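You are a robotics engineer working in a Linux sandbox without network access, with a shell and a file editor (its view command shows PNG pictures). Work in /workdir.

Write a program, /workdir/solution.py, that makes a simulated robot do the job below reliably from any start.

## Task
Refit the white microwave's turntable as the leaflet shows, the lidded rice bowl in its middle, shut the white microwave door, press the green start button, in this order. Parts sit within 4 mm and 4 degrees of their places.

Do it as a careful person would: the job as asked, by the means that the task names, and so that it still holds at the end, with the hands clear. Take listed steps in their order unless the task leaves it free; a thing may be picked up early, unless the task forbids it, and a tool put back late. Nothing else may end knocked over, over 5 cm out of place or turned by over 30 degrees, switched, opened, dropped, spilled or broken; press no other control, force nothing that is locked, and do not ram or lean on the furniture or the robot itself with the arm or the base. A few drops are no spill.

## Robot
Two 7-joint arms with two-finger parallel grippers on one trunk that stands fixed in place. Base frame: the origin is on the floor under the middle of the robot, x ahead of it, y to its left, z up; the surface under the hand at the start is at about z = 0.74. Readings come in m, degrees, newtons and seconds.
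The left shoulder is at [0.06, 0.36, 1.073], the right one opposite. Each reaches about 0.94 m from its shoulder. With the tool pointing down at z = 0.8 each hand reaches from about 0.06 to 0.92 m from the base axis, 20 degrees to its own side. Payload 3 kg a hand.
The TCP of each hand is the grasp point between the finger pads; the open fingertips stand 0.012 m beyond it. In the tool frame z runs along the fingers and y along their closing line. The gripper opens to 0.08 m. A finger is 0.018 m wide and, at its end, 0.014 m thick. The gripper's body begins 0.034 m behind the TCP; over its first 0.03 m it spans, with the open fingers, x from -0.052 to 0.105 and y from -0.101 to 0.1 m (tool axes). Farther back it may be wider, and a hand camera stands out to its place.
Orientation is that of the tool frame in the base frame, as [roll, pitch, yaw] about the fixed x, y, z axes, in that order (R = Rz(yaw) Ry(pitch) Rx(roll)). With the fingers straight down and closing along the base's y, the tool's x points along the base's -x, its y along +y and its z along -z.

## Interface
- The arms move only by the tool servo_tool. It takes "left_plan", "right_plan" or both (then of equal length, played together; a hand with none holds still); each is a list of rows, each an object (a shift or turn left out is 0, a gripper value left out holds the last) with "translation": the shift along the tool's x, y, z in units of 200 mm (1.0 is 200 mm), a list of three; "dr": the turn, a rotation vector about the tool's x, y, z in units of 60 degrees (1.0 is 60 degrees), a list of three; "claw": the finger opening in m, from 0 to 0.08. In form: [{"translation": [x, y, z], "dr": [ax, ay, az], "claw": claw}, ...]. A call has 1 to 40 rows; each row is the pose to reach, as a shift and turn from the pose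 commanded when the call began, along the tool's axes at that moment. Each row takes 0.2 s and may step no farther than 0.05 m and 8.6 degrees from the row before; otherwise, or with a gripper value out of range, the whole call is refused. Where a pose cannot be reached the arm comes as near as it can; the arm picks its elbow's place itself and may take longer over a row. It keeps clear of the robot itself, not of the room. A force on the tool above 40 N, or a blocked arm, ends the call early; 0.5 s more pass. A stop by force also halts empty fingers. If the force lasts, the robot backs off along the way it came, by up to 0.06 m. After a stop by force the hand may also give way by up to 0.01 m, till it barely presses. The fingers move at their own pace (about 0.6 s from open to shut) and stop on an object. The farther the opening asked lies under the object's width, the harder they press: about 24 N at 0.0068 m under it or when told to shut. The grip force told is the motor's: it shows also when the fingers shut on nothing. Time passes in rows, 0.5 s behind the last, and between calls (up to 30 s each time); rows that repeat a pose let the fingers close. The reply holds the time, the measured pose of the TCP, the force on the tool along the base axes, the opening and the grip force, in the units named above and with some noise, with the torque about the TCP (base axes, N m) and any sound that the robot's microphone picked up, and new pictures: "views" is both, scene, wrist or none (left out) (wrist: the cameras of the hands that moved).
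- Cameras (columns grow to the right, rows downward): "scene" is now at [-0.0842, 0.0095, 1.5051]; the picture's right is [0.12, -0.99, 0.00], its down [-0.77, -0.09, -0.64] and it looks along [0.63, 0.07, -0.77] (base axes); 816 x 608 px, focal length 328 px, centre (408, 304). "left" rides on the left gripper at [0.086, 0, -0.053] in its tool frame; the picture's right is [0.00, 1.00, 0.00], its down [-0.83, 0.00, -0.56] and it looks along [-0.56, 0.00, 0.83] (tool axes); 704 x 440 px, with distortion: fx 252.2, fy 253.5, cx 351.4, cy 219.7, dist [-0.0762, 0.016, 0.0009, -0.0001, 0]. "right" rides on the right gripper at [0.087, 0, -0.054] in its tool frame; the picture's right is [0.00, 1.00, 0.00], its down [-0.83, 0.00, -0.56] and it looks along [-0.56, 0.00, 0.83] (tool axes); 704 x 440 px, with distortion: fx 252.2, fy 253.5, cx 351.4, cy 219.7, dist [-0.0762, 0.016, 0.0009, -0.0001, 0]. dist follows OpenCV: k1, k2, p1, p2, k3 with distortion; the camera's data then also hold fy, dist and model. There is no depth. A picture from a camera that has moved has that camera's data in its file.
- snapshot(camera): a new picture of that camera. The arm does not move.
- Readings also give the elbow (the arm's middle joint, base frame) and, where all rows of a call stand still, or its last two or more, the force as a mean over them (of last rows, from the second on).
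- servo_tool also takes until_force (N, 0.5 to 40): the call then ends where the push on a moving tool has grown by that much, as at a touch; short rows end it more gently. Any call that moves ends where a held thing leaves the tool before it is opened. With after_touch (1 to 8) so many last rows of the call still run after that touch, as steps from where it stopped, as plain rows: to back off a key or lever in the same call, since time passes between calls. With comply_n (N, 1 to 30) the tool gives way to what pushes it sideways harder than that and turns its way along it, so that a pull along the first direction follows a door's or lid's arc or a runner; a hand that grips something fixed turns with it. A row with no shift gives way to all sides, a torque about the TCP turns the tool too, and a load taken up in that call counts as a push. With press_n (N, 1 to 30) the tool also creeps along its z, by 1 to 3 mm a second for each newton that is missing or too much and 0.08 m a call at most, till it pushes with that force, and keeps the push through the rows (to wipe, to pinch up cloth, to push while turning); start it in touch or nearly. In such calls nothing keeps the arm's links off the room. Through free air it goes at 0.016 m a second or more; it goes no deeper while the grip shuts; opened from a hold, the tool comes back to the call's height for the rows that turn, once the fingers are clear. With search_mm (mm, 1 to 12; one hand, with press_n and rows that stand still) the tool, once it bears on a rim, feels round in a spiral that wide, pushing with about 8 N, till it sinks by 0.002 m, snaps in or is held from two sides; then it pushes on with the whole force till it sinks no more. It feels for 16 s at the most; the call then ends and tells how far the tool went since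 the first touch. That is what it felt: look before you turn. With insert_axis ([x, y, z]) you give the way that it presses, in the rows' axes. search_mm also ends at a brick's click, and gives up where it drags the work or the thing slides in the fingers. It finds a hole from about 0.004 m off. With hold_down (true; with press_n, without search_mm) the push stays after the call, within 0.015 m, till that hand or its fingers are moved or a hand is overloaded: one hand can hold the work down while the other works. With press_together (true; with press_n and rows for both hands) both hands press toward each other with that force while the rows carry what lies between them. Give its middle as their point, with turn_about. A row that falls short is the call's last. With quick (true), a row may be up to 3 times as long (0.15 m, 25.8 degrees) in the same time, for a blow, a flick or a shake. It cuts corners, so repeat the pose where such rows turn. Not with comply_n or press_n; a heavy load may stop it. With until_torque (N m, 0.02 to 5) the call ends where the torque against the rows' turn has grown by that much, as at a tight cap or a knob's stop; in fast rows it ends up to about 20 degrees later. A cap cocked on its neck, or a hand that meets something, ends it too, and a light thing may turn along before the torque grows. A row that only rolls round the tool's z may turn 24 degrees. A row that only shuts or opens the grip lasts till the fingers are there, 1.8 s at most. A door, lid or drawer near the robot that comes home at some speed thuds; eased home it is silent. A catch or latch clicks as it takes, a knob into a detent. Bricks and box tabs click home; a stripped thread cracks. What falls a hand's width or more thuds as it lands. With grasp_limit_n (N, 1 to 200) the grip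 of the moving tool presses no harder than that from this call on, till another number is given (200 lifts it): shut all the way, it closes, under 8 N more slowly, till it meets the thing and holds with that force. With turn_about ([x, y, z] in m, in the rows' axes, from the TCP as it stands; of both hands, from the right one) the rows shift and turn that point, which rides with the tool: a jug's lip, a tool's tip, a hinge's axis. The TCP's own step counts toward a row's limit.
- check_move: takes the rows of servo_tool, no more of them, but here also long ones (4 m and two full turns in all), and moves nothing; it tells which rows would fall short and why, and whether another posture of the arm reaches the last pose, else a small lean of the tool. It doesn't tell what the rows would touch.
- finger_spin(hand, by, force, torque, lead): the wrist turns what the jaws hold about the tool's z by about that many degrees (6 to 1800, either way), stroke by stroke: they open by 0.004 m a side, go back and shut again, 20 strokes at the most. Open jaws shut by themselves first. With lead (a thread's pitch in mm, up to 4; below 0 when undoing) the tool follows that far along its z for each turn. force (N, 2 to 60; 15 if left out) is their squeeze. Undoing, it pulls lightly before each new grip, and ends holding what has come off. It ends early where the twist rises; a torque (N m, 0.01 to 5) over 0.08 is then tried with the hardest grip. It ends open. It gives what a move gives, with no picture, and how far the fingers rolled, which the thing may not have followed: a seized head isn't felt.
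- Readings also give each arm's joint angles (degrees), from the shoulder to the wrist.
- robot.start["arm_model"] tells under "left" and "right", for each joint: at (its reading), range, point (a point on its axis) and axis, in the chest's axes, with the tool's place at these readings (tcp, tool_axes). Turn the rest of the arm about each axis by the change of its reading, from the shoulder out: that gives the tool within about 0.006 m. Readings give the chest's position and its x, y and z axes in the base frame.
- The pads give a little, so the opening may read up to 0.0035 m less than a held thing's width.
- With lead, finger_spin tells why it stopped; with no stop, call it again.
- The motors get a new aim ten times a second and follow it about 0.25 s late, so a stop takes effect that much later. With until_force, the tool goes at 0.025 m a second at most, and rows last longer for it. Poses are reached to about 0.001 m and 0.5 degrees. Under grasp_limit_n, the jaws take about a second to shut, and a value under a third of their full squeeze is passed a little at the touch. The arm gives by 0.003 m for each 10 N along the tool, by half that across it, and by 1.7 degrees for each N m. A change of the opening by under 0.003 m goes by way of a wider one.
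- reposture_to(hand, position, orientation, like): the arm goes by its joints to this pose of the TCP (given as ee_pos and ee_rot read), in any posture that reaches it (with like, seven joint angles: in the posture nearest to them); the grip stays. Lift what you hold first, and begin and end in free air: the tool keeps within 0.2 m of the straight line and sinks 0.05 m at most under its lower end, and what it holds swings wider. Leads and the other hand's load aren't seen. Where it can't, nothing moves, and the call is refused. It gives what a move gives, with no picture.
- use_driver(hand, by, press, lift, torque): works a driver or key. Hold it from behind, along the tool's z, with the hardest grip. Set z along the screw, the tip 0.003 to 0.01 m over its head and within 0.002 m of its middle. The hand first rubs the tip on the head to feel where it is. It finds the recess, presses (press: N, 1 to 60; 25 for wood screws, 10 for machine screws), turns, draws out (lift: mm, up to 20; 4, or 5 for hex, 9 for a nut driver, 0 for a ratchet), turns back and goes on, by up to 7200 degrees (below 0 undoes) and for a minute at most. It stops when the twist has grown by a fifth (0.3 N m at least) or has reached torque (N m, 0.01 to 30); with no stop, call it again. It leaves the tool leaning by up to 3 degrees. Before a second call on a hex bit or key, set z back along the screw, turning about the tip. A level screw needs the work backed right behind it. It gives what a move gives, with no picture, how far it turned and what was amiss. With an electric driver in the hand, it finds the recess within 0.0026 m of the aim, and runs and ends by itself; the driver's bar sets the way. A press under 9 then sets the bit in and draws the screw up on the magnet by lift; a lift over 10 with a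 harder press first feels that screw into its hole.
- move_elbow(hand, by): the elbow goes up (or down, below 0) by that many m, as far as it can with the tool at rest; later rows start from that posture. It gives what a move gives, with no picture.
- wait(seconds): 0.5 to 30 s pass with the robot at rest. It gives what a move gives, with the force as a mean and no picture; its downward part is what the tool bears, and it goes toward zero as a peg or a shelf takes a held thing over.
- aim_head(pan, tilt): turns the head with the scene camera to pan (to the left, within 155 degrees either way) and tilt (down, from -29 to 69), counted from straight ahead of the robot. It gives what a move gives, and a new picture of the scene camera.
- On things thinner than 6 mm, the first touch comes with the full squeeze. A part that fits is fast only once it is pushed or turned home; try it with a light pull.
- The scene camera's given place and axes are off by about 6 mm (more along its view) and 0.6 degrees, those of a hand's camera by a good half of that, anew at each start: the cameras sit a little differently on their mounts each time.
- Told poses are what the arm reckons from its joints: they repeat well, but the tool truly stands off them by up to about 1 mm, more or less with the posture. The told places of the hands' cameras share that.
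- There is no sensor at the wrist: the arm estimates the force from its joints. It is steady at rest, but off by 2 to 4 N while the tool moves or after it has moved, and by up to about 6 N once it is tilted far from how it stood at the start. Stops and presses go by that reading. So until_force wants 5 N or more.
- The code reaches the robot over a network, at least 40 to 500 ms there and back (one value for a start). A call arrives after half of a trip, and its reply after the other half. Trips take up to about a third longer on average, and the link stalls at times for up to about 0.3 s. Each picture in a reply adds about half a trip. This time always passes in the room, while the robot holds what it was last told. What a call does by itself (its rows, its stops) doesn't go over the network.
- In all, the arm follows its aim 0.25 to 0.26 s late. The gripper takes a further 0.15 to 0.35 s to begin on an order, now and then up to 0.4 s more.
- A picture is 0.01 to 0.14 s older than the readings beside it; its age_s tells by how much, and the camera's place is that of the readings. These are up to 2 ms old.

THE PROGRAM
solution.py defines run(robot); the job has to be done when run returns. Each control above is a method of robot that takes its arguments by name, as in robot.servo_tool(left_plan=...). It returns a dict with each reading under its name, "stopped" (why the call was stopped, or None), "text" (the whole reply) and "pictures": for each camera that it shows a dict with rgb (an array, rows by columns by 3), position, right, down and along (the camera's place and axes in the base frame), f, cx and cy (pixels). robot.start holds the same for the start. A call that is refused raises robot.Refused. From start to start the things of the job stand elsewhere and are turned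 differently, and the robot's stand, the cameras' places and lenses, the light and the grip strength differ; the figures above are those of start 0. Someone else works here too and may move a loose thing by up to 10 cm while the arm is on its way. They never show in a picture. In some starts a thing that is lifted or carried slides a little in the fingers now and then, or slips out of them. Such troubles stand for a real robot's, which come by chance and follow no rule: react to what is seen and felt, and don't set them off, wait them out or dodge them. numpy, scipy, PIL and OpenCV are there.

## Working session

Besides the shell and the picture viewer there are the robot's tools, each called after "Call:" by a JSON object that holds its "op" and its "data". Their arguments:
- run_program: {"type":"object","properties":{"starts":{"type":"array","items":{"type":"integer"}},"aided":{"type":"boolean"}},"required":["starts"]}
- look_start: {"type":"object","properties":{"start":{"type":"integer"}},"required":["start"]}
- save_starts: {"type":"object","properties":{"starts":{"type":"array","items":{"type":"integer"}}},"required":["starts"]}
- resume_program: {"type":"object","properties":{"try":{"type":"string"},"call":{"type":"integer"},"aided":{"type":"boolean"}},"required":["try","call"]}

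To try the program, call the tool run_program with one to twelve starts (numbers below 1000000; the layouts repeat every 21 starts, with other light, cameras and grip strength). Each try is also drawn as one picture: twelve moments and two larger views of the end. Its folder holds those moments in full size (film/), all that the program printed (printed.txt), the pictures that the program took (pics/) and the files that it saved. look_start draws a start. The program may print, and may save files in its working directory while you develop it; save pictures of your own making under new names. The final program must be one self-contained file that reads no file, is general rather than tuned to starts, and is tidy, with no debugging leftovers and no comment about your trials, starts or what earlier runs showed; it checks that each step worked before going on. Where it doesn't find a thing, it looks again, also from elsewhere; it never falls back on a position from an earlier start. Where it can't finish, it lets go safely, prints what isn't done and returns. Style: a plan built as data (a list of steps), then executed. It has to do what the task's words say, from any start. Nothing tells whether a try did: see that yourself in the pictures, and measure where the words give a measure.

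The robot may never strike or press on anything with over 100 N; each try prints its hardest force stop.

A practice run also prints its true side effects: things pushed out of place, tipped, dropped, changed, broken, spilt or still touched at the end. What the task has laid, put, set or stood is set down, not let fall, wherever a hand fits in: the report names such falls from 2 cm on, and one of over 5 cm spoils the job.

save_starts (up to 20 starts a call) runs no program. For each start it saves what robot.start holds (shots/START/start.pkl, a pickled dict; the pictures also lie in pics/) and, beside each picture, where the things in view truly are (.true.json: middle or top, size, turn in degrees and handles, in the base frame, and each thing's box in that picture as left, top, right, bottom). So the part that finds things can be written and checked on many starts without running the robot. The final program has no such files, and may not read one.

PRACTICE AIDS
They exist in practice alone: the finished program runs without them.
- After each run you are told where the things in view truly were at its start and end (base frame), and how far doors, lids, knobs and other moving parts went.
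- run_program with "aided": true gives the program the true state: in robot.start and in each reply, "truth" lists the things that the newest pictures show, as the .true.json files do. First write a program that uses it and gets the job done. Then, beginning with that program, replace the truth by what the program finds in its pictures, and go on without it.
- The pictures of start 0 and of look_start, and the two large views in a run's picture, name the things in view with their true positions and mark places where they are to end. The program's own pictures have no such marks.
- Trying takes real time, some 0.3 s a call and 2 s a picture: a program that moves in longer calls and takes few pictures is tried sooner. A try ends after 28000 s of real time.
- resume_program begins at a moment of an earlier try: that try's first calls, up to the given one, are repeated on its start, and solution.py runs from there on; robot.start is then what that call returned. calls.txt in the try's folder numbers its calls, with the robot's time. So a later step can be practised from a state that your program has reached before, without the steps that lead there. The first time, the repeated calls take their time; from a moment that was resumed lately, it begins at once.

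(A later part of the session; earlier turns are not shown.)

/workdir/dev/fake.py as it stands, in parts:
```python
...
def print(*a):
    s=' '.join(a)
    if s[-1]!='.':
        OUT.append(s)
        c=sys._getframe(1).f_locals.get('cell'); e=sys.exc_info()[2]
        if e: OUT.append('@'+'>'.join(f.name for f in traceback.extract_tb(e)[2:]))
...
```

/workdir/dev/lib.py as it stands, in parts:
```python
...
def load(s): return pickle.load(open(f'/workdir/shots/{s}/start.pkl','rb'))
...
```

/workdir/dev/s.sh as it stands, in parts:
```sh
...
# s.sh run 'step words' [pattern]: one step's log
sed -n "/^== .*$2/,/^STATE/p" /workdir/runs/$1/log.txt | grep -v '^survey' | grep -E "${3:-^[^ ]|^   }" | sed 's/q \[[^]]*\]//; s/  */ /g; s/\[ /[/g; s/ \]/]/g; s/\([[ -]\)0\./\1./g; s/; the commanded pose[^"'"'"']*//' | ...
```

Call:
{"op": "run_program", "data": {"starts": [23,24,27,37,41,33,43,47,49,55,56,59], "aided": true}}

```text
start 23: the program ran to its end; ended at 558 s after 300 calls; force stops 0; side effects: none; picture: runs/048_start23/film.png
truly, at the start (base frame, m): roller ring middle [0.539, 0.183, 0.747], turned -85.0 degrees; small glass turntable middle [0.673, -0.325, 0.784], turned -84.0 degrees; bowl of lemon rice middle [0.492, -0.024, 0.767], turned -90.0 degrees; splatter lid middle [0.553, -0.163, 0.758], turned -84.0 degrees; drive coupler middle [0.559, 0.186, 0.746], turned -98.0 degrees; white microwave door middle [0.452, 0.265, 0.89], turned to 90.0 degrees (shut 0.0, open 90.0); green start button middle [0.616, -0.135, 0.812], slid to -0.0 (shut 0.0, open 0.003); white microwave time dial middle [0.609, -0.113, 0.89], turned to 0.0 degrees (shut 0.0, open 300.0); turntable leaflet middle [0.792, 0.049, 1.153], turned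 -91.0 degrees; red stop button middle [0.616, -0.091, 0.812], slid to -0.0 (shut 0.0, open 0.003); drying stand middle [0.673, -0.325, 0.76], turned -84.0 degrees
truly, at the end (base frame, m): roller ring middle [0.785, 0.11, 0.789], turned -101.0 degrees; drive coupler middle [0.784, 0.111, 0.789], turned -70.0 degrees; white microwave door middle [0.633, 0.109, 0.89], turned to -0.0 degrees (shut 0.0, open 90.0); green start button middle [0.616, -0.135, 0.812], slid to -0.0 (shut 0.0, open 0.003); red stop button middle [0.616, -0.091, 0.812], slid to -0.0 (shut 0.0, open 0.003); white microwave time dial middle [0.609, -0.113, 0.89], turned to 0.0 degrees (shut 0.0, open 300.0); drying stand middle [0.673, -0.325, 0.76], turned -84.0 degrees; turntable leaflet middle [0.792, 0.049, 1.153], turned -91.0 degrees
truly, parts that move: white microwave door turns from 0 (shut) to 90 (open) degrees: 90 at the start, -0 to 90 on the way, -0 at the end; green start button slides from 0 (shut) to 3 (open) mm: -0 at the start, -0 to 2.5 on the way, -0 at the end; white microwave time dial turns from 0 (shut) to 300 (open) degrees: 0 at the start, 0 to 0 on the way, 0 at the end; red stop button slides from 0 (shut) to 3 (open) mm: -0 at the start, -0 to -0 on the way, -0 at the end; turntable drive shaft turns from 0 (shut) to 90 (open) degrees: 0 at the start, -0.7 to 0 on the way, -0.7 at the end
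put the lid on the bowl: the lid has sagged in the fingers
DONE real 1365 s cpu 87

start 24: the program ran to its end; ended at 464 s after 233 calls; force stops 0; side effects: none; picture: runs/048_start24/film.png
truly, at the start (base frame, m): roller ring middle [0.524, 0.179, 0.747], turned -78.0 degrees; small glass turntable middle [0.67, -0.351, 0.784], turned -97.0 degrees; bowl of lemon rice middle [0.492, -0.024, 0.767], turned -90.0 degrees; splatter lid middle [0.589, -0.165, 0.758], turned -97.0 degrees; drive coupler middle [0.613, 0.028, 0.746], turned -92.0 degrees; white microwave door middle [0.452, 0.265, 0.89], turned to 90.0 degrees (shut 0.0, open 90.0); green start button middle [0.616, -0.135, 0.812], slid to -0.0 (shut 0.0, open 0.003); white microwave time dial middle [0.609, -0.113, 0.89], turned to 0.0 degrees (shut 0.0, open 300.0); turntable leaflet middle [0.767, 0.055, 1.153], turned -90.0 degrees; red stop button middle [0.616, -0.091, 0.812], slid to -0.0 (shut 0.0, open 0.003); drying stand middle [0.67, -0.351, 0.76], turned -97.0 degrees; turntable drive shaft middle [0.781, 0.11, 0.787], turned to 0.0 degrees (shut 0.0, open 90.0)
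truly, at the end (base frame, m): roller ring middle [0.787, 0.107, 0.789], turned -102.0 degrees; white microwave door middle [0.633, 0.109, 0.89], turned to -0.0 degrees (shut 0.0, open 90.0); green start button middle [0.616, -0.135, 0.812], slid to -0.0 (shut 0.0, open 0.003); red stop button middle [0.616, -0.091, 0.812], slid to -0.0 (shut 0.0, open 0.003); white microwave time dial middle [0.609, -0.113, 0.89], turned to 0.0 degrees (shut 0.0, open 300.0); drying stand middle [0.669, -0.35, 0.76], turned -99.0 degrees; turntable leaflet middle [0.767, 0.055, 1.153], turned -90.0 degrees
truly, parts that move: white microwave door turns from 0 (shut) to 90 (open) degrees: 90 at the start, -0 to 90 on the way, -0 at the end; green start button slides from 0 (shut) to 3 (open) mm: -0 at the start, -0 to 2.4 on the way, -0 at the end; white microwave time dial turns from 0 (shut) to 300 (open) degrees: 0 at the start, 0 to 0 on the way, 0 at the end; red stop button slides from 0 (shut) to 3 (open) mm: -0 at the start, -0 to -0 on the way, -0 at the end; turntable drive shaft turns from 0 (shut) to 90 (open) degrees: 0 at the start, -0.2 to 0 on the way, -0.2 at the end
DONE real 1066 s cpu 77

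start 27: the program ran to its end; ended at 729 s after 257 calls; force stops 0; side effects: none; picture: runs/048_start27/film.png
truly, at the start (base frame, m): roller ring middle [0.546, 0.067, 0.747], turned -85.0 degrees; small glass turntable middle [0.672, -0.423, 0.784], turned -82.0 degrees; bowl of lemon rice middle [0.492, -0.124, 0.767], turned -90.0 degrees; splatter lid middle [0.545, -0.266, 0.758], turned -82.0 degrees; drive coupler middle [0.625, 0.003, 0.746], turned -118.0 degrees; white microwave door middle [0.452, 0.165, 0.89], turned to 90.0 degrees (shut 0.0, open 90.0); green start button middle [0.616, -0.235, 0.812], slid to -0.0 (shut 0.0, open 0.003); white microwave time dial middle [0.609, -0.213, 0.89], turned to 0.0 degrees (shut 0.0, open 300.0); red stop button middle [0.616, -0.191, 0.812], slid to -0.0 (shut 0.0, open 0.003); drying stand middle [0.672, -0.423, 0.76], turned -82.0 degrees; turntable leaflet middle [0.791, -0.06, 1.153], turned -91.0 degrees
truly, at the end (base frame, m): roller ring middle [0.544, 0.066, 0.747], turned -85.0 degrees; small glass turntable middle [0.672, -0.423, 0.784], turned -82.0 degrees; drive coupler middle [0.762, 0.015, 0.791], turned -47.0 degrees; white microwave door middle [0.452, 0.165, 0.89], turned to 90.0 degrees (shut 0.0, open 90.0); turntable drive shaft middle [0.781, 0.01, 0.787], turned to -3.2 degrees (shut 0.0, open 90.0); turntable leaflet middle [0.791, -0.06, 1.153], turned -91.0 degrees
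truly, parts that move: white microwave door turns from 0 (shut) to 90 (open) degrees: 90 at the start, 90 to 90 on the way, 90 at the end; green start button slides from 0 (shut) to 3 (open) mm: -0 at the start, -0 to -0 on the way, -0 at the end; white microwave time dial turns from 0 (shut) to 300 (open) degrees: 0 at the start, 0 to 0 on the way, 0 at the end; red stop button slides from 0 (shut) to 3 (open) mm: -0 at the start, -0 to -0 on the way, -0 at the end; turntable drive shaft turns from 0 (shut) to 90 (open) degrees: 0 at the start, -3.2 to 0 on the way, -3.2 at the end
put the drive coupler on the shaft: the left arm did not get through: stopped in row 4 (left hand): the held thing left the tool; the commanded pose is now the measured one
put the drive coupler on the shaft: the fingers missed the drive coupler
put the drive coupler on the shaft: the hand met something on its way to the drive coupler
put the drive coupler on the shaft: the right arm did not get through: stopped in row 5 (right hand): the arm was blocked (hand on something outside); the commanded pose is now the measured one
put the drive coupler on the shaft: the right arm did not get through: stopped in row 3 (right hand): the arm was blocked; the commanded pose is now the measured one
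put the drive coupler on the shaft: the right arm did not get through: stopped in row 3 (right hand): the arm was blocked (hand on something outside); the commanded pose is now the measured one
put the drive coupler on the shaft: the left arm did not get through: stopped in row 5 (left hand): the arm was blocked; the commanded pose is now the measured one
put the drive coupler on the shaft: the right arm did not get through: stopped in row 3 (right hand): the arm was blocked (hand on something outside); the commanded pose is now the measured one
NOT DONE put the drive coupler on the shaft

start 37: the program ran to its end; ended at 669 s after 348 calls; force stops 0; side effects: none; picture: runs/048_start37/film.png
truly, at the start (base frame, m): roller ring middle [0.539, 0.079, 0.747], turned -76.0 degrees; small glass turntable middle [0.672, -0.444, 0.784], turned -95.0 degrees; bowl of lemon rice middle [0.492, -0.124, 0.767], turned -90.0 degrees; splatter lid middle [0.583, -0.262, 0.758], turned -95.0 degrees; drive coupler middle [0.562, 0.094, 0.746], turned -55.0 degrees; white microwave door middle [0.452, 0.165, 0.89], turned to 90.0 degrees (shut 0.0, open 90.0); green start button middle [0.616, -0.235, 0.812], slid to -0.0 (shut 0.0, open 0.003); white microwave time dial middle [0.609, -0.213, 0.89], turned to 0.0 degrees (shut 0.0, open 300.0); turntable leaflet middle [0.785, -0.054, 1.153], turned -92.0 degrees; red stop button middle [0.616, -0.191, 0.812], slid to -0.0 (shut 0.0, open 0.003); turntable drive shaft middle [0.781, 0.01, 0.787], turned to 0.0 degrees (shut 0.0, open 90.0); drying stand middle [0.672, -0.444, 0.76], turned -95.0 degrees
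truly, at the end (base frame, m): roller ring middle [0.785, 0.009, 0.789], turned -101.0 degrees; drive coupler middle [0.78, 0.013, 0.789], turned 12.0 degrees; white microwave door middle [0.633, 0.009, 0.89], turned to -0.0 degrees (shut 0.0, open 90.0); green start button middle [0.616, -0.235, 0.812], slid to -0.0 (shut 0.0, open 0.003); red stop button middle [0.616, -0.191, 0.812], slid to -0.0 (shut 0.0, open 0.003); white microwave time dial middle [0.609, -0.213, 0.89], turned to 0.0 degrees (shut 0.0, open 300.0); drying stand middle [0.67, -0.442, 0.76], turned -96.0 degrees; turntable leaflet middle [0.785, -0.054, 1.153], turned -92.0 degrees
truly, parts that move: white microwave door turns from 0 (shut) to 90 (open) degrees: 90 at the start, -0 to 90 on the way, -0 at the end; green start button slides from 0 (shut) to 3 (open) mm: -0 at the start, -0 to 2.4 on the way, -0 at the end; white microwave time dial turns from 0 (shut) to 300 (open) degrees: 0 at the start, 0 to 0 on the way, 0 at the end; red stop button slides from 0 (shut) to 3 (open) mm: -0 at the start, -0 to -0 on the way, -0 at the end; turntable drive shaft turns from 0 (shut) to 90 (open) degrees: 0 at the start, -0.1 to 0 on the way, -0.1 at the end
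put the lid on the bowl: the lid has sagged in the fingers
DONE real 1619 s cpu 102

start 41: the program ran to its end; ended at 812 s after 407 calls; force stops 0; side effects: none; picture: runs/048_start41/film.png
truly, at the start (base frame, m): roller ring middle [0.474, 0.176, 0.747], turned 135.0 degrees; small glass turntable middle [0.577, -0.351, 0.784], turned -90.0 degrees; bowl of lemon rice middle [0.37, -0.033, 0.767], turned -92.0 degrees; splatter lid middle [0.473, -0.177, 0.758], turned -90.0 degrees; drive coupler middle [0.506, -0.049, 0.746], turned -94.0 degrees; white microwave door middle [0.352, 0.265, 0.89], turned to 90.0 degrees (shut 0.0, open 90.0); green start button middle [0.516, -0.135, 0.812], slid to -0.0 (shut 0.0, open 0.003); white microwave time dial middle [0.509, -0.113, 0.89], turned to 0.0 degrees (shut 0.0, open 300.0); turntable leaflet middle [0.673, 0.045, 1.153], turned -92.0 degrees; red stop button middle [0.516, -0.091, 0.812], slid to -0.0 (shut 0.0, open 0.003); drying stand middle [0.577, -0.351, 0.76], turned -90.0 degrees; turntable drive shaft middle [0.681, 0.11, 0.787], turned to 0.0 degrees (shut 0.0, open 90.0)
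truly, at the end (base frame, m): roller ring middle [0.679, 0.115, 0.789], turned 42.0 degrees; drive coupler middle [0.679, 0.107, 0.789], turned 143.0 degrees; white microwave door middle [0.533, 0.109, 0.89], turned to -0.0 degrees (shut 0.0, open 90.0); green start button middle [0.516, -0.135, 0.812], slid to -0.0 (shut 0.0, open 0.003); red stop button middle [0.516, -0.091, 0.812], slid to -0.0 (shut 0.0, open 0.003); white microwave time dial middle [0.509, -0.113, 0.89], turned to 0.0 degrees (shut 0.0, open 300.0); drying stand middle [0.575, -0.35, 0.76], turned -91.0 degrees; turntable drive shaft middle [0.681, 0.11, 0.787], turned to 93.2 degrees (shut 0.0, open 90.0); turntable leaflet middle [0.673, 0.045, 1.153], turned -92.0 degrees
truly, parts that move: white microwave door turns from 0 (shut) to 90 (open) degrees: 90 at the start, -0 to 90 on the way, -0 at the end; green start button slides from 0 (shut) to 3 (open) mm: -0 at the start, -0 to 2.5 on the way, -0 at the end; white microwave time dial turns from 0 (shut) to 300 (open) degrees: 0 at the start, 0 to 0 on the way, 0 at the end; red stop button slides from 0 (shut) to 3 (open) mm: -0 at the start, -0 to -0 on the way, -0 at the end; turntable drive shaft turns from 0 (shut) to 90 (open) degrees: 0 at the start, -0.6 to 93.2 on the way, 93.2 at the end
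lay the roller ring in its track: the roller ring has sagged in the fingers
put the lid on the bowl: the lid has sagged in the fingers
put the lid on the bowl: the lid is no longer where it was
DONE real 2096 s cpu 160

start 33: the program ran to its end; ended at 685 s after 341 calls; force stops 0; side effects: none; picture: runs/048_start33/film.png
truly, at the start (base frame, m): roller ring middle [0.453, 0.176, 0.747], turned -94.0 degrees; small glass turntable middle [0.542, -0.359, 0.784], turned -93.0 degrees; bowl of lemon rice middle [0.401, -0.029, 0.767], turned -85.0 degrees; splatter lid middle [0.449, -0.179, 0.758], turned -93.0 degrees; drive coupler middle [0.509, 0.066, 0.746], turned -100.0 degrees; white microwave door middle [0.352, 0.265, 0.89], turned to 90.0 degrees (shut 0.0, open 90.0); green start button middle [0.516, -0.135, 0.812], slid to -0.0 (shut 0.0, open 0.003); turntable leaflet middle [0.667, 0.055, 1.153], turned -90.0 degrees; white microwave time dial middle [0.509, -0.113, 0.89], turned to 0.0 degrees (shut 0.0, open 300.0); red stop button middle [0.516, -0.091, 0.812], slid to -0.0 (shut 0.0, open 0.003); drying stand middle [0.542, -0.359, 0.76], turned -93.0 degrees
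truly, at the end (base frame, m): roller ring middle [0.684, 0.112, 0.789], turned -79.0 degrees; small glass turntable middle [0.681, 0.11, 0.8], turned -6.0 degrees; bowl of lemon rice middle [0.677, 0.109, 0.828], turned -55.0 degrees; white microwave door middle [0.533, 0.11, 0.89], turned to -0.0 degrees (shut 0.0, open 90.0); green start button middle [0.516, -0.135, 0.812], slid to -0.0 (shut 0.0, open 0.003); red stop button middle [0.516, -0.091, 0.812], slid to -0.0 (shut 0.0, open 0.003); white microwave time dial middle [0.509, -0.113, 0.89], turned to 0.0 degrees (shut 0.0, open 300.0); drying stand middle [0.541, -0.359, 0.76], turned -94.0 degrees; turntable leaflet middle [0.667, 0.055, 1.153], turned -90.0 degrees
truly, parts that move: white microwave door turns from 0 (shut) to 90 (open) degrees: 90 at the start, -0 to 90 on the way, -0 at the end; green start button slides from 0 (shut) to 3 (open) mm: -0 at the start, -0 to 2.4 on the way, -0 at the end; white microwave time dial turns from 0 (shut) to 300 (open) degrees: 0 at the start, 0 to 0 on the way, 0 at the end; red stop button slides from 0 (shut) to 3 (open) mm: -0 at the start, -0 to -0 on the way, -0 at the end; turntable drive shaft turns from 0 (shut) to 90 (open) degrees: 0 at the start, -0.2 to 0 on the way, -0.2 at the end
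put the drive coupler on the shaft: the left arm found no free way
lay the roller ring in its track: the roller ring has sagged in the fingers
DONE real 1729 s cpu 129

start 43: the program ran to its end; ended at 325 s after 99 calls; force stops 0; side effects: none; picture: runs/048_start43/film.png
truly, at the start (base frame, m): roller ring middle [0.495, 0.232, 0.747], turned -84.0 degrees; small glass turntable middle [0.638, -0.291, 0.784], turned -93.0 degrees; bowl of lemon rice middle [0.442, 0.026, 0.767], turned -90.0 degrees; splatter lid middle [0.544, -0.112, 0.758], turned -93.0 degrees; drive coupler middle [0.533, 0.124, 0.746], turned -86.0 degrees; white microwave door middle [0.402, 0.315, 0.89], turned to 90.0 degrees (shut 0.0, open 90.0); green start button middle [0.566, -0.085, 0.812], slid to -0.0 (shut 0.0, open 0.003); white microwave time dial middle [0.559, -0.063, 0.89], turned to 0.0 degrees (shut 0.0, open 300.0); turntable leaflet middle [0.766, 0.098, 1.153], turned -93.0 degrees; red stop button middle [0.566, -0.041, 0.812], slid to -0.0 (shut 0.0, open 0.003); drying stand middle [0.638, -0.291, 0.76], turned -93.0 degrees
truly, at the end (base frame, m): roller ring middle [0.484, 0.294, 0.747], turned -84.0 degrees; small glass turntable middle [0.638, -0.291, 0.784], turned -93.0 degrees; bowl of lemon rice middle [0.442, 0.026, 0.767], turned -90.0 degrees; splatter lid middle [0.544, -0.112, 0.758], turned -93.0 degrees; drive coupler middle [0.734, 0.161, 0.789], turned -72.0 degrees; white microwave door middle [0.402, 0.315, 0.89], turned to 90.0 degrees (shut 0.0, open 90.0); green start button middle [0.566, -0.085, 0.812], slid to -0.0 (shut 0.0, open 0.003); white microwave time dial middle [0.559, -0.063, 0.89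], turned to 0.0 degrees (shut 0.0, open 300.0); red stop button middle [0.566, -0.041, 0.812], slid to -0.0 (shut 0.0, open 0.003); turntable leaflet middle [0.766, 0.098, 1.153], turned -93.0 degrees; drying stand middle [0.638, -0.291, 0.76], turned -93.0 degrees
truly, parts that move: white microwave door turns from 0 (shut) to 90 (open) degrees: 90 at the start, 90 to 90 on the way, 90 at the end; green start button slides from 0 (shut) to 3 (open) mm: -0 at the start, -0 to -0 on the way, -0 at the end; white microwave time dial turns from 0 (shut) to 300 (open) degrees: 0 at the start, 0 to 0 on the way, 0 at the end; red stop button slides from 0 (shut) to 3 (open) mm: -0 at the start, -0 to -0 on the way, -0 at the end; turntable drive shaft turns from 0 (shut) to 90 (open) degrees: 0 at the start, -0.2 to 0 on the way, -0.2 at the end
lay the roller ring in its track: there is no free way to fetch the roller ring
lay the roller ring in its track: there is no free way to fetch the roller ring
lay the roller ring in its track: there is no free way to fetch the roller ring
lay the roller ring in its track: there is no free way to fetch the roller ring
lay the roller ring in its track: there is no free way to fetch the roller ring
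lay the roller ring in its track: there is no free way to fetch the roller ring
lay the roller ring in its track: there is no free way to fetch the roller ring
lay the roller ring in its track: there is no free way to fetch the roller ring
lay the roller ring in its track: there is no free way to fetch the roller ring
lay the roller ring in its track: there is no free way to fetch the roller ring
lay the roller ring in its track: there is no free way to fetch the roller ring
lay the roller ring in its track: there is no free way to fetch the roller ring
lay the roller ring in its track: there is no free way to fetch the roller ring
lay the roller ring in its track: there is no free way to fetch the roller ring
NOT DONE lay the roller ring in its track

start 47: the program ran to its end; ended at 464 s after 236 calls; force stops 0; side effects: none; picture: runs/048_start47/film.png
truly, at the start (base frame, m): roller ring middle [0.574, 0.146, 0.747], turned 60.0 degrees; small glass turntable middle [0.637, -0.397, 0.784], turned -98.0 degrees; bowl of lemon rice middle [0.525, -0.058, 0.767], turned -83.0 degrees; splatter lid middle [0.558, -0.211, 0.758], turned -98.0 degrees; drive coupler middle [0.442, -0.212, 0.746], turned -107.0 degrees; white microwave door middle [0.452, 0.215, 0.89], turned to 90.0 degrees (shut 0.0, open 90.0); green start button middle [0.616, -0.185, 0.812], slid to -0.0 (shut 0.0, open 0.003); turntable leaflet middle [0.767, 0.005, 1.153], turned -90.0 degrees; white microwave time dial middle [0.609, -0.163, 0.89], turned to 0.0 degrees (shut 0.0, open 300.0); red stop button middle [0.616, -0.141, 0.812], slid to -0.0 (shut 0.0, open 0.003); drying stand middle [0.637, -0.397, 0.76], turned -98.0 degrees
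truly, at the end (base frame, m): white microwave door middle [0.633, 0.06, 0.89], turned to -0.0 degrees (shut 0.0, open 90.0); green start button middle [0.616, -0.185, 0.812], slid to -0.0 (shut 0.0, open 0.003); red stop button middle [0.616, -0.141, 0.812], slid to -0.0 (shut 0.0, open 0.003); white microwave time dial middle [0.609, -0.163, 0.89], turned to 0.0 degrees (shut 0.0, open 300.0); drying stand middle [0.636, -0.397, 0.76], turned -98.0 degrees; turntable leaflet middle [0.767, 0.005, 1.153], turned -90.0 degrees
truly, parts that move: white microwave door turns from 0 (shut) to 90 (open) degrees: 90 at the start, -0 to 90 on the way, -0 at the end; green start button slides from 0 (shut) to 3 (open) mm: -0 at the start, -0 to 2.6 on the way, -0 at the end; white microwave time dial turns from 0 (shut) to 300 (open) degrees: 0 at the start, 0 to 0 on the way, 0 at the end; red stop button slides from 0 (shut) to 3 (open) mm: -0 at the start, -0 to -0 on the way, -0 at the end; turntable drive shaft turns from 0 (shut) to 90 (open) degrees: 0 at the start, 0 to 0 on the way, -0 at the end
DONE real 1061 s cpu 79

start 49: the program ran to its end; ended at 630 s after 305 calls; force stops 0; side effects: none; picture: runs/048_start49/film.png
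truly, at the start (base frame, m): roller ring middle [0.533, 0.115, 0.747], turned -82.0 degrees; small glass turntable middle [0.609, -0.381, 0.784], turned -90.0 degrees; bowl of lemon rice middle [0.442, -0.074, 0.767], turned -90.0 degrees; splatter lid middle [0.506, -0.207, 0.758], turned -90.0 degrees; drive coupler middle [0.59, 0.02, 0.746], turned -82.0 degrees; white microwave door middle [0.402, 0.215, 0.89], turned to 90.0 degrees (shut 0.0, open 90.0); green start button middle [0.566, -0.185, 0.812], slid to -0.0 (shut 0.0, open 0.003); white microwave time dial middle [0.559, -0.163, 0.89], turned to 0.0 degrees (shut 0.0, open 300.0); red stop button middle [0.566, -0.141, 0.812], slid to -0.0 (shut 0.0, open 0.003); turntable leaflet middle [0.725, -0.004, 1.153], turned -89.0 degrees; drying stand middle [0.609, -0.381, 0.76], turned -90.0 degrees
truly, at the end (base frame, m): roller ring middle [0.736, 0.058, 0.789], turned -101.0 degrees; drive coupler middle [0.729, 0.063, 0.789], turned 31.0 degrees; white microwave door middle [0.583, 0.059, 0.89], turned to -0.0 degrees (shut 0.0, open 90.0); green start button middle [0.566, -0.185, 0.812], slid to -0.0 (shut 0.0, open 0.003); red stop button middle [0.566, -0.141, 0.812], slid to -0.0 (shut 0.0, open 0.003); white microwave time dial middle [0.559, -0.163, 0.89], turned to 0.0 degrees (shut 0.0, open 300.0); drying stand middle [0.606, -0.379, 0.76], turned -92.0 degrees; turntable leaflet middle [0.725, -0.004, 1.153], turned -89.0 degrees
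truly, parts that move: white microwave door turns from 0 (shut) to 90 (open) degrees: 90 at the start, -0 to 90 on the way, -0 at the end; green start button slides from 0 (shut) to 3 (open) mm: -0 at the start, -0 to 2.6 on the way, -0 at the end; white microwave time dial turns from 0 (shut) to 300 (open) degrees: 0 at the start, 0 to 0 on the way, 0 at the end; red stop button slides from 0 (shut) to 3 (open) mm: -0 at the start, -0 to -0 on the way, -0 at the end; turntable drive shaft turns from 0 (shut) to 90 (open) degrees: 0 at the start, -0.2 to 0 on the way, -0.2 at the end
put the drive coupler on the shaft: the hand met something on its way to the drive coupler
put the drive coupler on the shaft: the hand met something on its way to the drive coupler
DONE real 1591 s cpu 134

start 55: the program ran to its end; ended at 529 s after 277 calls; force stops 0; side effects: none; picture: runs/048_start55/film.png
truly, at the start (base frame, m): roller ring middle [0.524, 0.106, 0.747], turned -105.0 degrees; small glass turntable middle [0.613, -0.41, 0.784], turned -96.0 degrees; bowl of lemon rice middle [0.442, -0.074, 0.767], turned -90.0 degrees; splatter lid middle [0.528, -0.227, 0.758], turned -96.0 degrees; drive coupler middle [0.552, -0.029, 0.746], turned -111.0 degrees; white microwave door middle [0.402, 0.215, 0.89], turned to 90.0 degrees (shut 0.0, open 90.0); green start button middle [0.566, -0.185, 0.812], slid to -0.0 (shut 0.0, open 0.003); turntable leaflet middle [0.717, 0.005, 1.153], turned -90.0 degrees; white microwave time dial middle [0.559, -0.163, 0.89], turned to 0.0 degrees (shut 0.0, open 300.0); red stop button middle [0.566, -0.141, 0.812], slid to -0.0 (shut 0.0, open 0.003); drying stand middle [0.613, -0.41, 0.76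], turned -96.0 degrees; turntable drive shaft middle [0.731, 0.06, 0.787], turned to 0.0 degrees (shut 0.0, open 90.0)
truly, at the end (base frame, m): roller ring middle [0.739, 0.059, 0.789], turned -109.0 degrees; drive coupler middle [0.735, 0.059, 0.789], turned -102.0 degrees; white microwave door middle [0.583, 0.06, 0.89], turned to -0.0 degrees (shut 0.0, open 90.0); green start button middle [0.566, -0.185, 0.812], slid to -0.0 (shut 0.0, open 0.003); red stop button middle [0.566, -0.141, 0.812], slid to -0.0 (shut 0.0, open 0.003); white microwave time dial middle [0.559, -0.163, 0.89], turned to 0.0 degrees (shut 0.0, open 300.0); drying stand middle [0.612, -0.41, 0.76], turned -97.0 degrees; turntable leaflet middle [0.717, 0.005, 1.153], turned -90.0 degrees
truly, parts that move: white microwave door turns from 0 (shut) to 90 (open) degrees: 90 at the start, -0 to 90 on the way, -0 at the end; green start button slides from 0 (shut) to 3 (open) mm: -0 at the start, -0 to 2.6 on the way, -0 at the end; white microwave time dial turns from 0 (shut) to 300 (open) degrees: 0 at the start, 0 to 0 on the way, 0 at the end; red stop button slides from 0 (shut) to 3 (open) mm: -0 at the start, -0 to -0 on the way, -0 at the end; turntable drive shaft turns from 0 (shut) to 90 (open) degrees: 0 at the start, 0 to 0.1 on the way, 0.1 at the end
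lay the roller ring in its track: the right arm found no free way
put the lid on the bowl: the lid is no longer where it was
DONE real 1267 s cpu 97

start 56: the program ran to its end; ended at 781 s after 398 calls; force stops 0; side effects: none; picture: runs/048_start56/film.png
truly, at the start (base frame, m): roller ring middle [0.575, 0.019, 0.747], turned -89.0 degrees; small glass turntable middle [0.666, -0.492, 0.784], turned -88.0 degrees; bowl of lemon rice middle [0.492, -0.174, 0.767], turned -90.0 degrees; splatter lid middle [0.558, -0.32, 0.758], turned -88.0 degrees; drive coupler middle [0.418, -0.067, 0.746], turned 90.0 degrees; white microwave door middle [0.452, 0.115, 0.89], turned to 90.0 degrees (shut 0.0, open 90.0); green start button middle [0.616, -0.285, 0.812], slid to -0.0 (shut 0.0, open 0.003); white microwave time dial middle [0.609, -0.263, 0.89], turned to 0.0 degrees (shut 0.0, open 300.0); turntable leaflet middle [0.805, -0.1, 1.153], turned -88.0 degrees; red stop button middle [0.616, -0.241, 0.812], slid to -0.0 (shut 0.0, open 0.003); drying stand middle [0.666, -0.492, 0.76], turned -88.0 degrees
truly, at the end (base frame, m): roller ring middle [0.787, -0.04, 0.789], turned -101.0 degrees; small glass turntable middle [0.781, -0.04, 0.8], turned 0.0 degrees; bowl of lemon rice middle [0.782, -0.04, 0.828], turned -4.0 degrees; splatter lid middle [0.782, -0.04, 0.867], turned -26.0 degrees; drive coupler middle [0.785, -0.041, 0.789], turned -99.0 degrees; white microwave door middle [0.633, -0.04, 0.89], turned to -0.0 degrees (shut 0.0, open 90.0); green start button middle [0.616, -0.285, 0.812], slid to -0.0 (shut 0.0, open 0.003); red stop button middle [0.616, -0.241, 0.812], slid to -0.0 (shut 0.0, open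 0.003); white microwave time dial middle [0.609, -0.263, 0.89], turned to 0.0 degrees (shut 0.0, open 300.0); drying stand middle [0.664, -0.49, 0.76], turned -89.0 degrees; turntable leaflet middle [0.805, -0.1, 1.153], turned -88.0 degrees
truly, parts that move: white microwave door turns from 0 (shut) to 90 (open) degrees: 90 at the start, 0 to 90 on the way, -0 at the end; green start button slides from 0 (shut) to 3 (open) mm: -0 at the start, -0 to 2.6 on the way, -0 at the end; white microwave time dial turns from 0 (shut) to 300 (open) degrees: 0 at the start, 0 to 0 on the way, 0 at the end; red stop button slides from 0 (shut) to 3 (open) mm: -0 at the start, -0 to -0 on the way, -0 at the end; turntable drive shaft turns from 0 (shut) to 90 (open) degrees: 0 at the start, -0.1 to 0 on the way, -0.1 at the end
lay the roller ring in its track: the roller ring has sagged in the fingers
put the lid on the bowl: the lid has sagged in the fingers
put the lid on the bowl: the lid is no longer where it was
DONE real 1975 s cpu 139

start 59: the program ran to its end; ended at 667 s after 335 calls; force stops 0; side effects: none; picture: runs/048_start59/film.png
truly, at the start (base frame, m): roller ring middle [0.528, 0.063, 0.747], turned -81.0 degrees; small glass turntable middle [0.699, -0.46, 0.784], turned -94.0 degrees; bowl of lemon rice middle [0.492, -0.124, 0.767], turned -90.0 degrees; splatter lid middle [0.61, -0.278, 0.758], turned -94.0 degrees; drive coupler middle [0.492, 0.045, 0.746], turned -89.0 degrees; white microwave door middle [0.452, 0.165, 0.89], turned to 90.0 degrees (shut 0.0, open 90.0); green start button middle [0.616, -0.235, 0.812], slid to -0.0 (shut 0.0, open 0.003); white microwave time dial middle [0.609, -0.213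, 0.89], turned to 0.0 degrees (shut 0.0, open 300.0); red stop button middle [0.616, -0.191, 0.812], slid to -0.0 (shut 0.0, open 0.003); drying stand middle [0.699, -0.46, 0.76], turned -94.0 degrees; turntable leaflet middle [0.785, -0.055, 1.153], turned -87.0 degrees
truly, at the end (base frame, m): drive coupler middle [0.78, 0.013, 0.789], turned 15.0 degrees; white microwave door middle [0.633, 0.009, 0.89], turned to -0.0 degrees (shut 0.0, open 90.0); green start button middle [0.616, -0.235, 0.812], slid to -0.0 (shut 0.0, open 0.003); red stop button middle [0.616, -0.191, 0.812], slid to -0.0 (shut 0.0, open 0.003); white microwave time dial middle [0.609, -0.213, 0.89], turned to 0.0 degrees (shut 0.0, open 300.0); drying stand middle [0.697, -0.458, 0.76], turned -96.0 degrees; turntable drive shaft middle [0.781, 0.01, 0.787], turned to 95.8 degrees (shut 0.0, open 90.0); turntable leaflet middle [0.785, -0.055, 1.153], turned -87.0 degrees
truly, parts that move: white microwave door turns from 0 (shut) to 90 (open) degrees: 90 at the start, -0 to 90 on the way, -0 at the end; green start button slides from 0 (shut) to 3 (open) mm: -0 at the start, -0 to 2.5 on the way, -0 at the end; white microwave time dial turns from 0 (shut) to 300 (open) degrees: 0 at the start, 0 to 0 on the way, 0 at the end; red stop button slides from 0 (shut) to 3 (open) mm: -0 at the start, -0 to -0 on the way, -0 at the end; turntable drive shaft turns from 0 (shut) to 90 (open) degrees: 0 at the start, -0.1 to 95.8 on the way, 95.8 at the end
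put the lid on the bowl: the lid has sagged in the fingers
DONE real 1619 s cpu 106
```

```bash
cd /workdir/dev; for s in 41 59 37 49 56; do echo "== $s"; grep -A7 '^goal' ../runs/048_start$s/log.txt | sed 's/q \[[^]]*\]//; s/  */ /g; s/; the commanded pose[^"'"'"']*//' | cut -c1-200 | tail -6; done; cat /tmp/f1.txt /tmp/f2.txt | wc -l
```

```text
== 41
 #85 l serv t201 [-0.0114 -0.0038 0.8005] h20 d40 F [-1.6 0.6 -0.4] o0.0338 g29 {'stopped': "stopped in row 12 (left hand): the force on the tool changed by as much as was asked's line, as far along a
height 0.002165099261162484 True
 #86 l serv t203 [-0.0114 -0.0037 0.8005] h20 d40 F [-1.3 0.6 -1.4] o0.0398 g0 
 #87 l serv t205 [-0.0368 -0.0128 0.8227] h20 d40 F [ 0.8 -0.3 -1.7] o0.0398 g0 
 #88 l serv t207 [-0.1969 -0.0138 0.8231] h20 d40 F [ 0.9 -0.4 -2.1] o0.0398 g0 
 #89 l repo t209 [-0.199 -0.0261 0.8246] h43 d70 F [ 0.1 -0.3 -1.9] o0.0398 g0 off 3 
== 59
 #83 l serv t170 [-0.0067 0.0001 0.8066] h10 d40 F [-0.6 0.5 -0.1] o0.0336 g36 {'stopped': "stopped in row 8 (left hand): the force on the tool changed by as much as was asked's line, as far along as 
height 0.00890392419704178 False
 #84 l serv t172 [-0.0069 -0.0001 0.8003] h10 d40 F [-0.1 0.5 1.6] o0.0336 g36 {'stopped': 'stopped in row 8 (left hand): it sank and bears again, or is held from two sides', 'the left tool went since
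 #85 l serv t174 [-0.0069 -0.0001 0.8002] h10 d40 F [-1. 0.4 0.3] o0.0396 g0 
 #86 l serv t176 [-0.0331 -0.0042 0.8223] h10 d40 F [-0.6 0.6 -1.3] o0.0396 g0 
 #87 l serv t178 [-0.1935 -0.0044 0.8425] h10 d40 F [0.1 0. 0.1] o0.0396 g0 
== 37
 #79 l serv t161 [-0.01 -0.0043 0.7998] h19 d40 F [ 0.9 3. -1.3] o0.0336 g24 {'stopped': "stopped in row 13 (left hand): the force on the tool changed by as much as was asked's line, as far along as t
height 0.0035177871935347937 True
 #80 l serv t163 [-0.01 -0.0043 0.7999] h19 d40 F [ 0.1 3.4 -1.5] o0.0396 g0 
 #81 l serv t165 [-0.0358 -0.013 0.8221] h19 d40 F [ 1.5 2.6 -0.2] o0.0396 g0 
 #82 l serv t167 [-0.1956 -0.0122 0.8418] h19 d40 F [ 0.3 3. -2. ] o0.0396 g0 
 #83 l repo t169 [-0.2315 -0.0013 0.8383] h35 d62 F [ 0.1 1.7 -0.7] o0.0396 g0 off 1 
== 49
 #111 l serv t256 [-0.0102 0.0001 0.7991] h20 d40 F [ 2.7 -2. 2.6] o0.0338 g25 {'stopped': "stopped in row 13 (left hand): the force on the tool changed by as much as was asked's line, as far along as
height -0.00012495627312969493 True
 #112 l serv t258 [-0.0102 0.0001 0.7991] h20 d40 F [ 0.8 -3. 0.2] o0.0398 g0 
 #113 l serv t260 [-0.0356 -0.0087 0.8219] h20 d40 F [ 4.3 -1.6 -1.4] o0.0398 g0 
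 #114 l serv t262 [-0.1954 -0.0085 0.8421] h20 d40 F [ 3. -2.5 -1.1] o0.0398 g0 
 #115 l repo t264 [-0.2308 -0.0112 0.8477] h48 d72 F [ 0.3 -0.6 -3.3] o0.0398 g0 off 2 
== 56
 #89 l serv t180 [-0.0134 -0.0024 0.7996] h19 d40 F [-1.2 -0.6 -0.8] o0.0336 g41 {'stopped': "stopped in row 12 (left hand): the force on the tool changed by as much as was asked's line, as far along 
height 0.0009442069130148889 True
 #90 l serv t181 [-0.0134 -0.0024 0.7996] h19 d40 F [-1.6 -0.3 -0.5] o0.0396 g0 
 #91 l serv t183 [-0.0391 -0.0116 0.8225] h19 d40 F [-1. 1.9 -0.1] o0.0396 g0 
 #92 l serv t186 [-0.1986 -0.0112 0.8419] h19 d40 F [-0.6 -1.1 1.1] o0.0396 g0 
 #93 l repo t188 [-0.2478 -0.0068 0.8738] h36 d79 F [-1.7 0.8 -0.7] o0.0396 g0 off 3 
65
```

```bash
cd /workdir/dev && for s in 41 59 37 49 56 23 24 33 47 55; do echo "== $s: $(grep -o "^  #[0-9]*\|'heard': '[^']*'" ../runs/048_start$s/log.txt | grep -B1 heard | tr -d '\n' | sed "s/'heard'://g; s/--/;/g; s/  */ /g")"; done; cat > t44.py <<'E'
import pickle,sys
for s in sys.argv[1:]:
    M=pickle.load(open(f'/workdir/runs/{s}/meta.pkl','rb')); last=None; o=[]
    for m in M:
        t=m['truth']; c=t.get('drive coupler'); h=t.get('turntable drive shaft')
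        if c and c['centre'][2]>.78 and not m['load']=='drive coupler':
            k=(c['yaw'],c['foot_top_z'],h and {a:b for a,b in h.items() if a in('yaw','turned_to','position','angle','state')})
            if k!=last: o.append((m['call'],*k))
            last=k
    print(s,o[:8])
print([m['truth'].get('turntable drive shaft') for m in M if 'turntable drive shaft' in m['truth']][-1]); print([m['truth'].get('drive coupler') for m in M if 'drive coupler' in m['truth']][-1])
E
python3 t44.py 048_start41 048_start59 048_start37; ls /workdir/*.png /workdir/dev/*.png 2>/dev/null
```

```text
== 41:  #85 'snap'; #391 'click'; #406 'click'
== 59:  #84 'snap'; #319 'click'; #334 'click'
== 37:  #79 'snap'; #332 'click'; #347 'click'
== 49:  #111 'snap'; #289 'click'; #304 'click'
== 56:  #89 'snap'; #380 'click'; #397 'click'
== 23:  #40 'snap'; #283 'click'; #299 'click'
== 24:  #61 'snap'; #216 'click'; #232 'click'
== 33:  #71 'snap'; #325 'click'; #340 'click'
== 47:  #43 'snap'; #220 'click'; #235 'click'
== 55:  #58 'snap'; #261 'click'; #276 'click'
048_start41 [(99, 50.0, [0.783, 0.795], {}), (212, 50.0, [0.783, 0.795], None), (223, 50.0, [0.783, 0.795], {})]
048_start59 [(98, -81.0, [0.783, 0.795], {}), (175, -81.0, [0.783, 0.795], None), (186, -81.0, [0.783, 0.795], {}), (199, -79.0, [0.783, 0.795], {})]
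048_start37 [(93, -71.0, [0.783, 0.795], {}), (104, -71.0, [0.783, 0.795], None)]
{'name': 'turntable drive shaft', 'centre': [0.781, 0.01, 0.787], 'moves': 'turns', 'axis': [0.0, 0.0, 1.0], 'pivot': [0.781, 0.01, 0.782], 'now': -0.1, 'shut_open': [0.0, 90.0], 'call': 95}
{'name': 'drive coupler', 'centre': [0.784, 0.011, 0.789], 'size': [0.035, 0.032, 0.012], 'yaw': -71.0, 'tilt': 0, 'foot_top_z': [0.783, 0.795], 'call': 345}
```

```bash
cd /workdir/dev && cat > t44.py <<'E'
import pickle,sys
for s in sys.argv[1:]:
    M=pickle.load(open(f'/workdir/runs/048_start{s}/meta.pkl','rb')); T={}
    for m in M: T.update(m['truth'])
    print(s,[(n[-7:],T[n]['yaw'],T[n]['call']) for n in ('drive coupler','small glass turntable','bowl of lemon rice','roller ring')], M[-1]['call'])
E
python3 t44.py 23 55 56 33 37 49; tail -3 ../runs/048_start23/calls.txt | cut -c1-200; ls ../runs/048_start23/film | tail -4
```

```text
23 [('coupler', -162.0, 297), ('rntable', -58.0, 297), ('on rice', -93.0, 297), ('er ring', -101.0, 297)] 297
55 [('coupler', 161.0, 274), ('rntable', -79.0, 274), ('on rice', -59.0, 274), ('er ring', -109.0, 274)] 274
56 [('coupler', 168.0, 395), ('rntable', -58.0, 395), ('on rice', -63.0, 395), ('er ring', -101.0, 395)] 395
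33 [('coupler', -70.0, 338), ('rntable', -72.0, 338), ('on rice', -121.0, 338), ('er ring', -79.0, 338)] 338
37 [('coupler', -71.0, 345), ('rntable', -65.0, 345), ('on rice', -65.0, 345), ('er ring', -101.0, 345)] 345
49 [('coupler', -69.0, 302), ('rntable', -65.0, 302), ('on rice', -62.0, 302), ('er ring', -101.0, 302)] 302
298 552.2 s servo_tool
299 556.9 s servo_tool
300 558.3 s servo_tool
08_296s.png
09_370s.png
10_460s.png
11_558s.png
```

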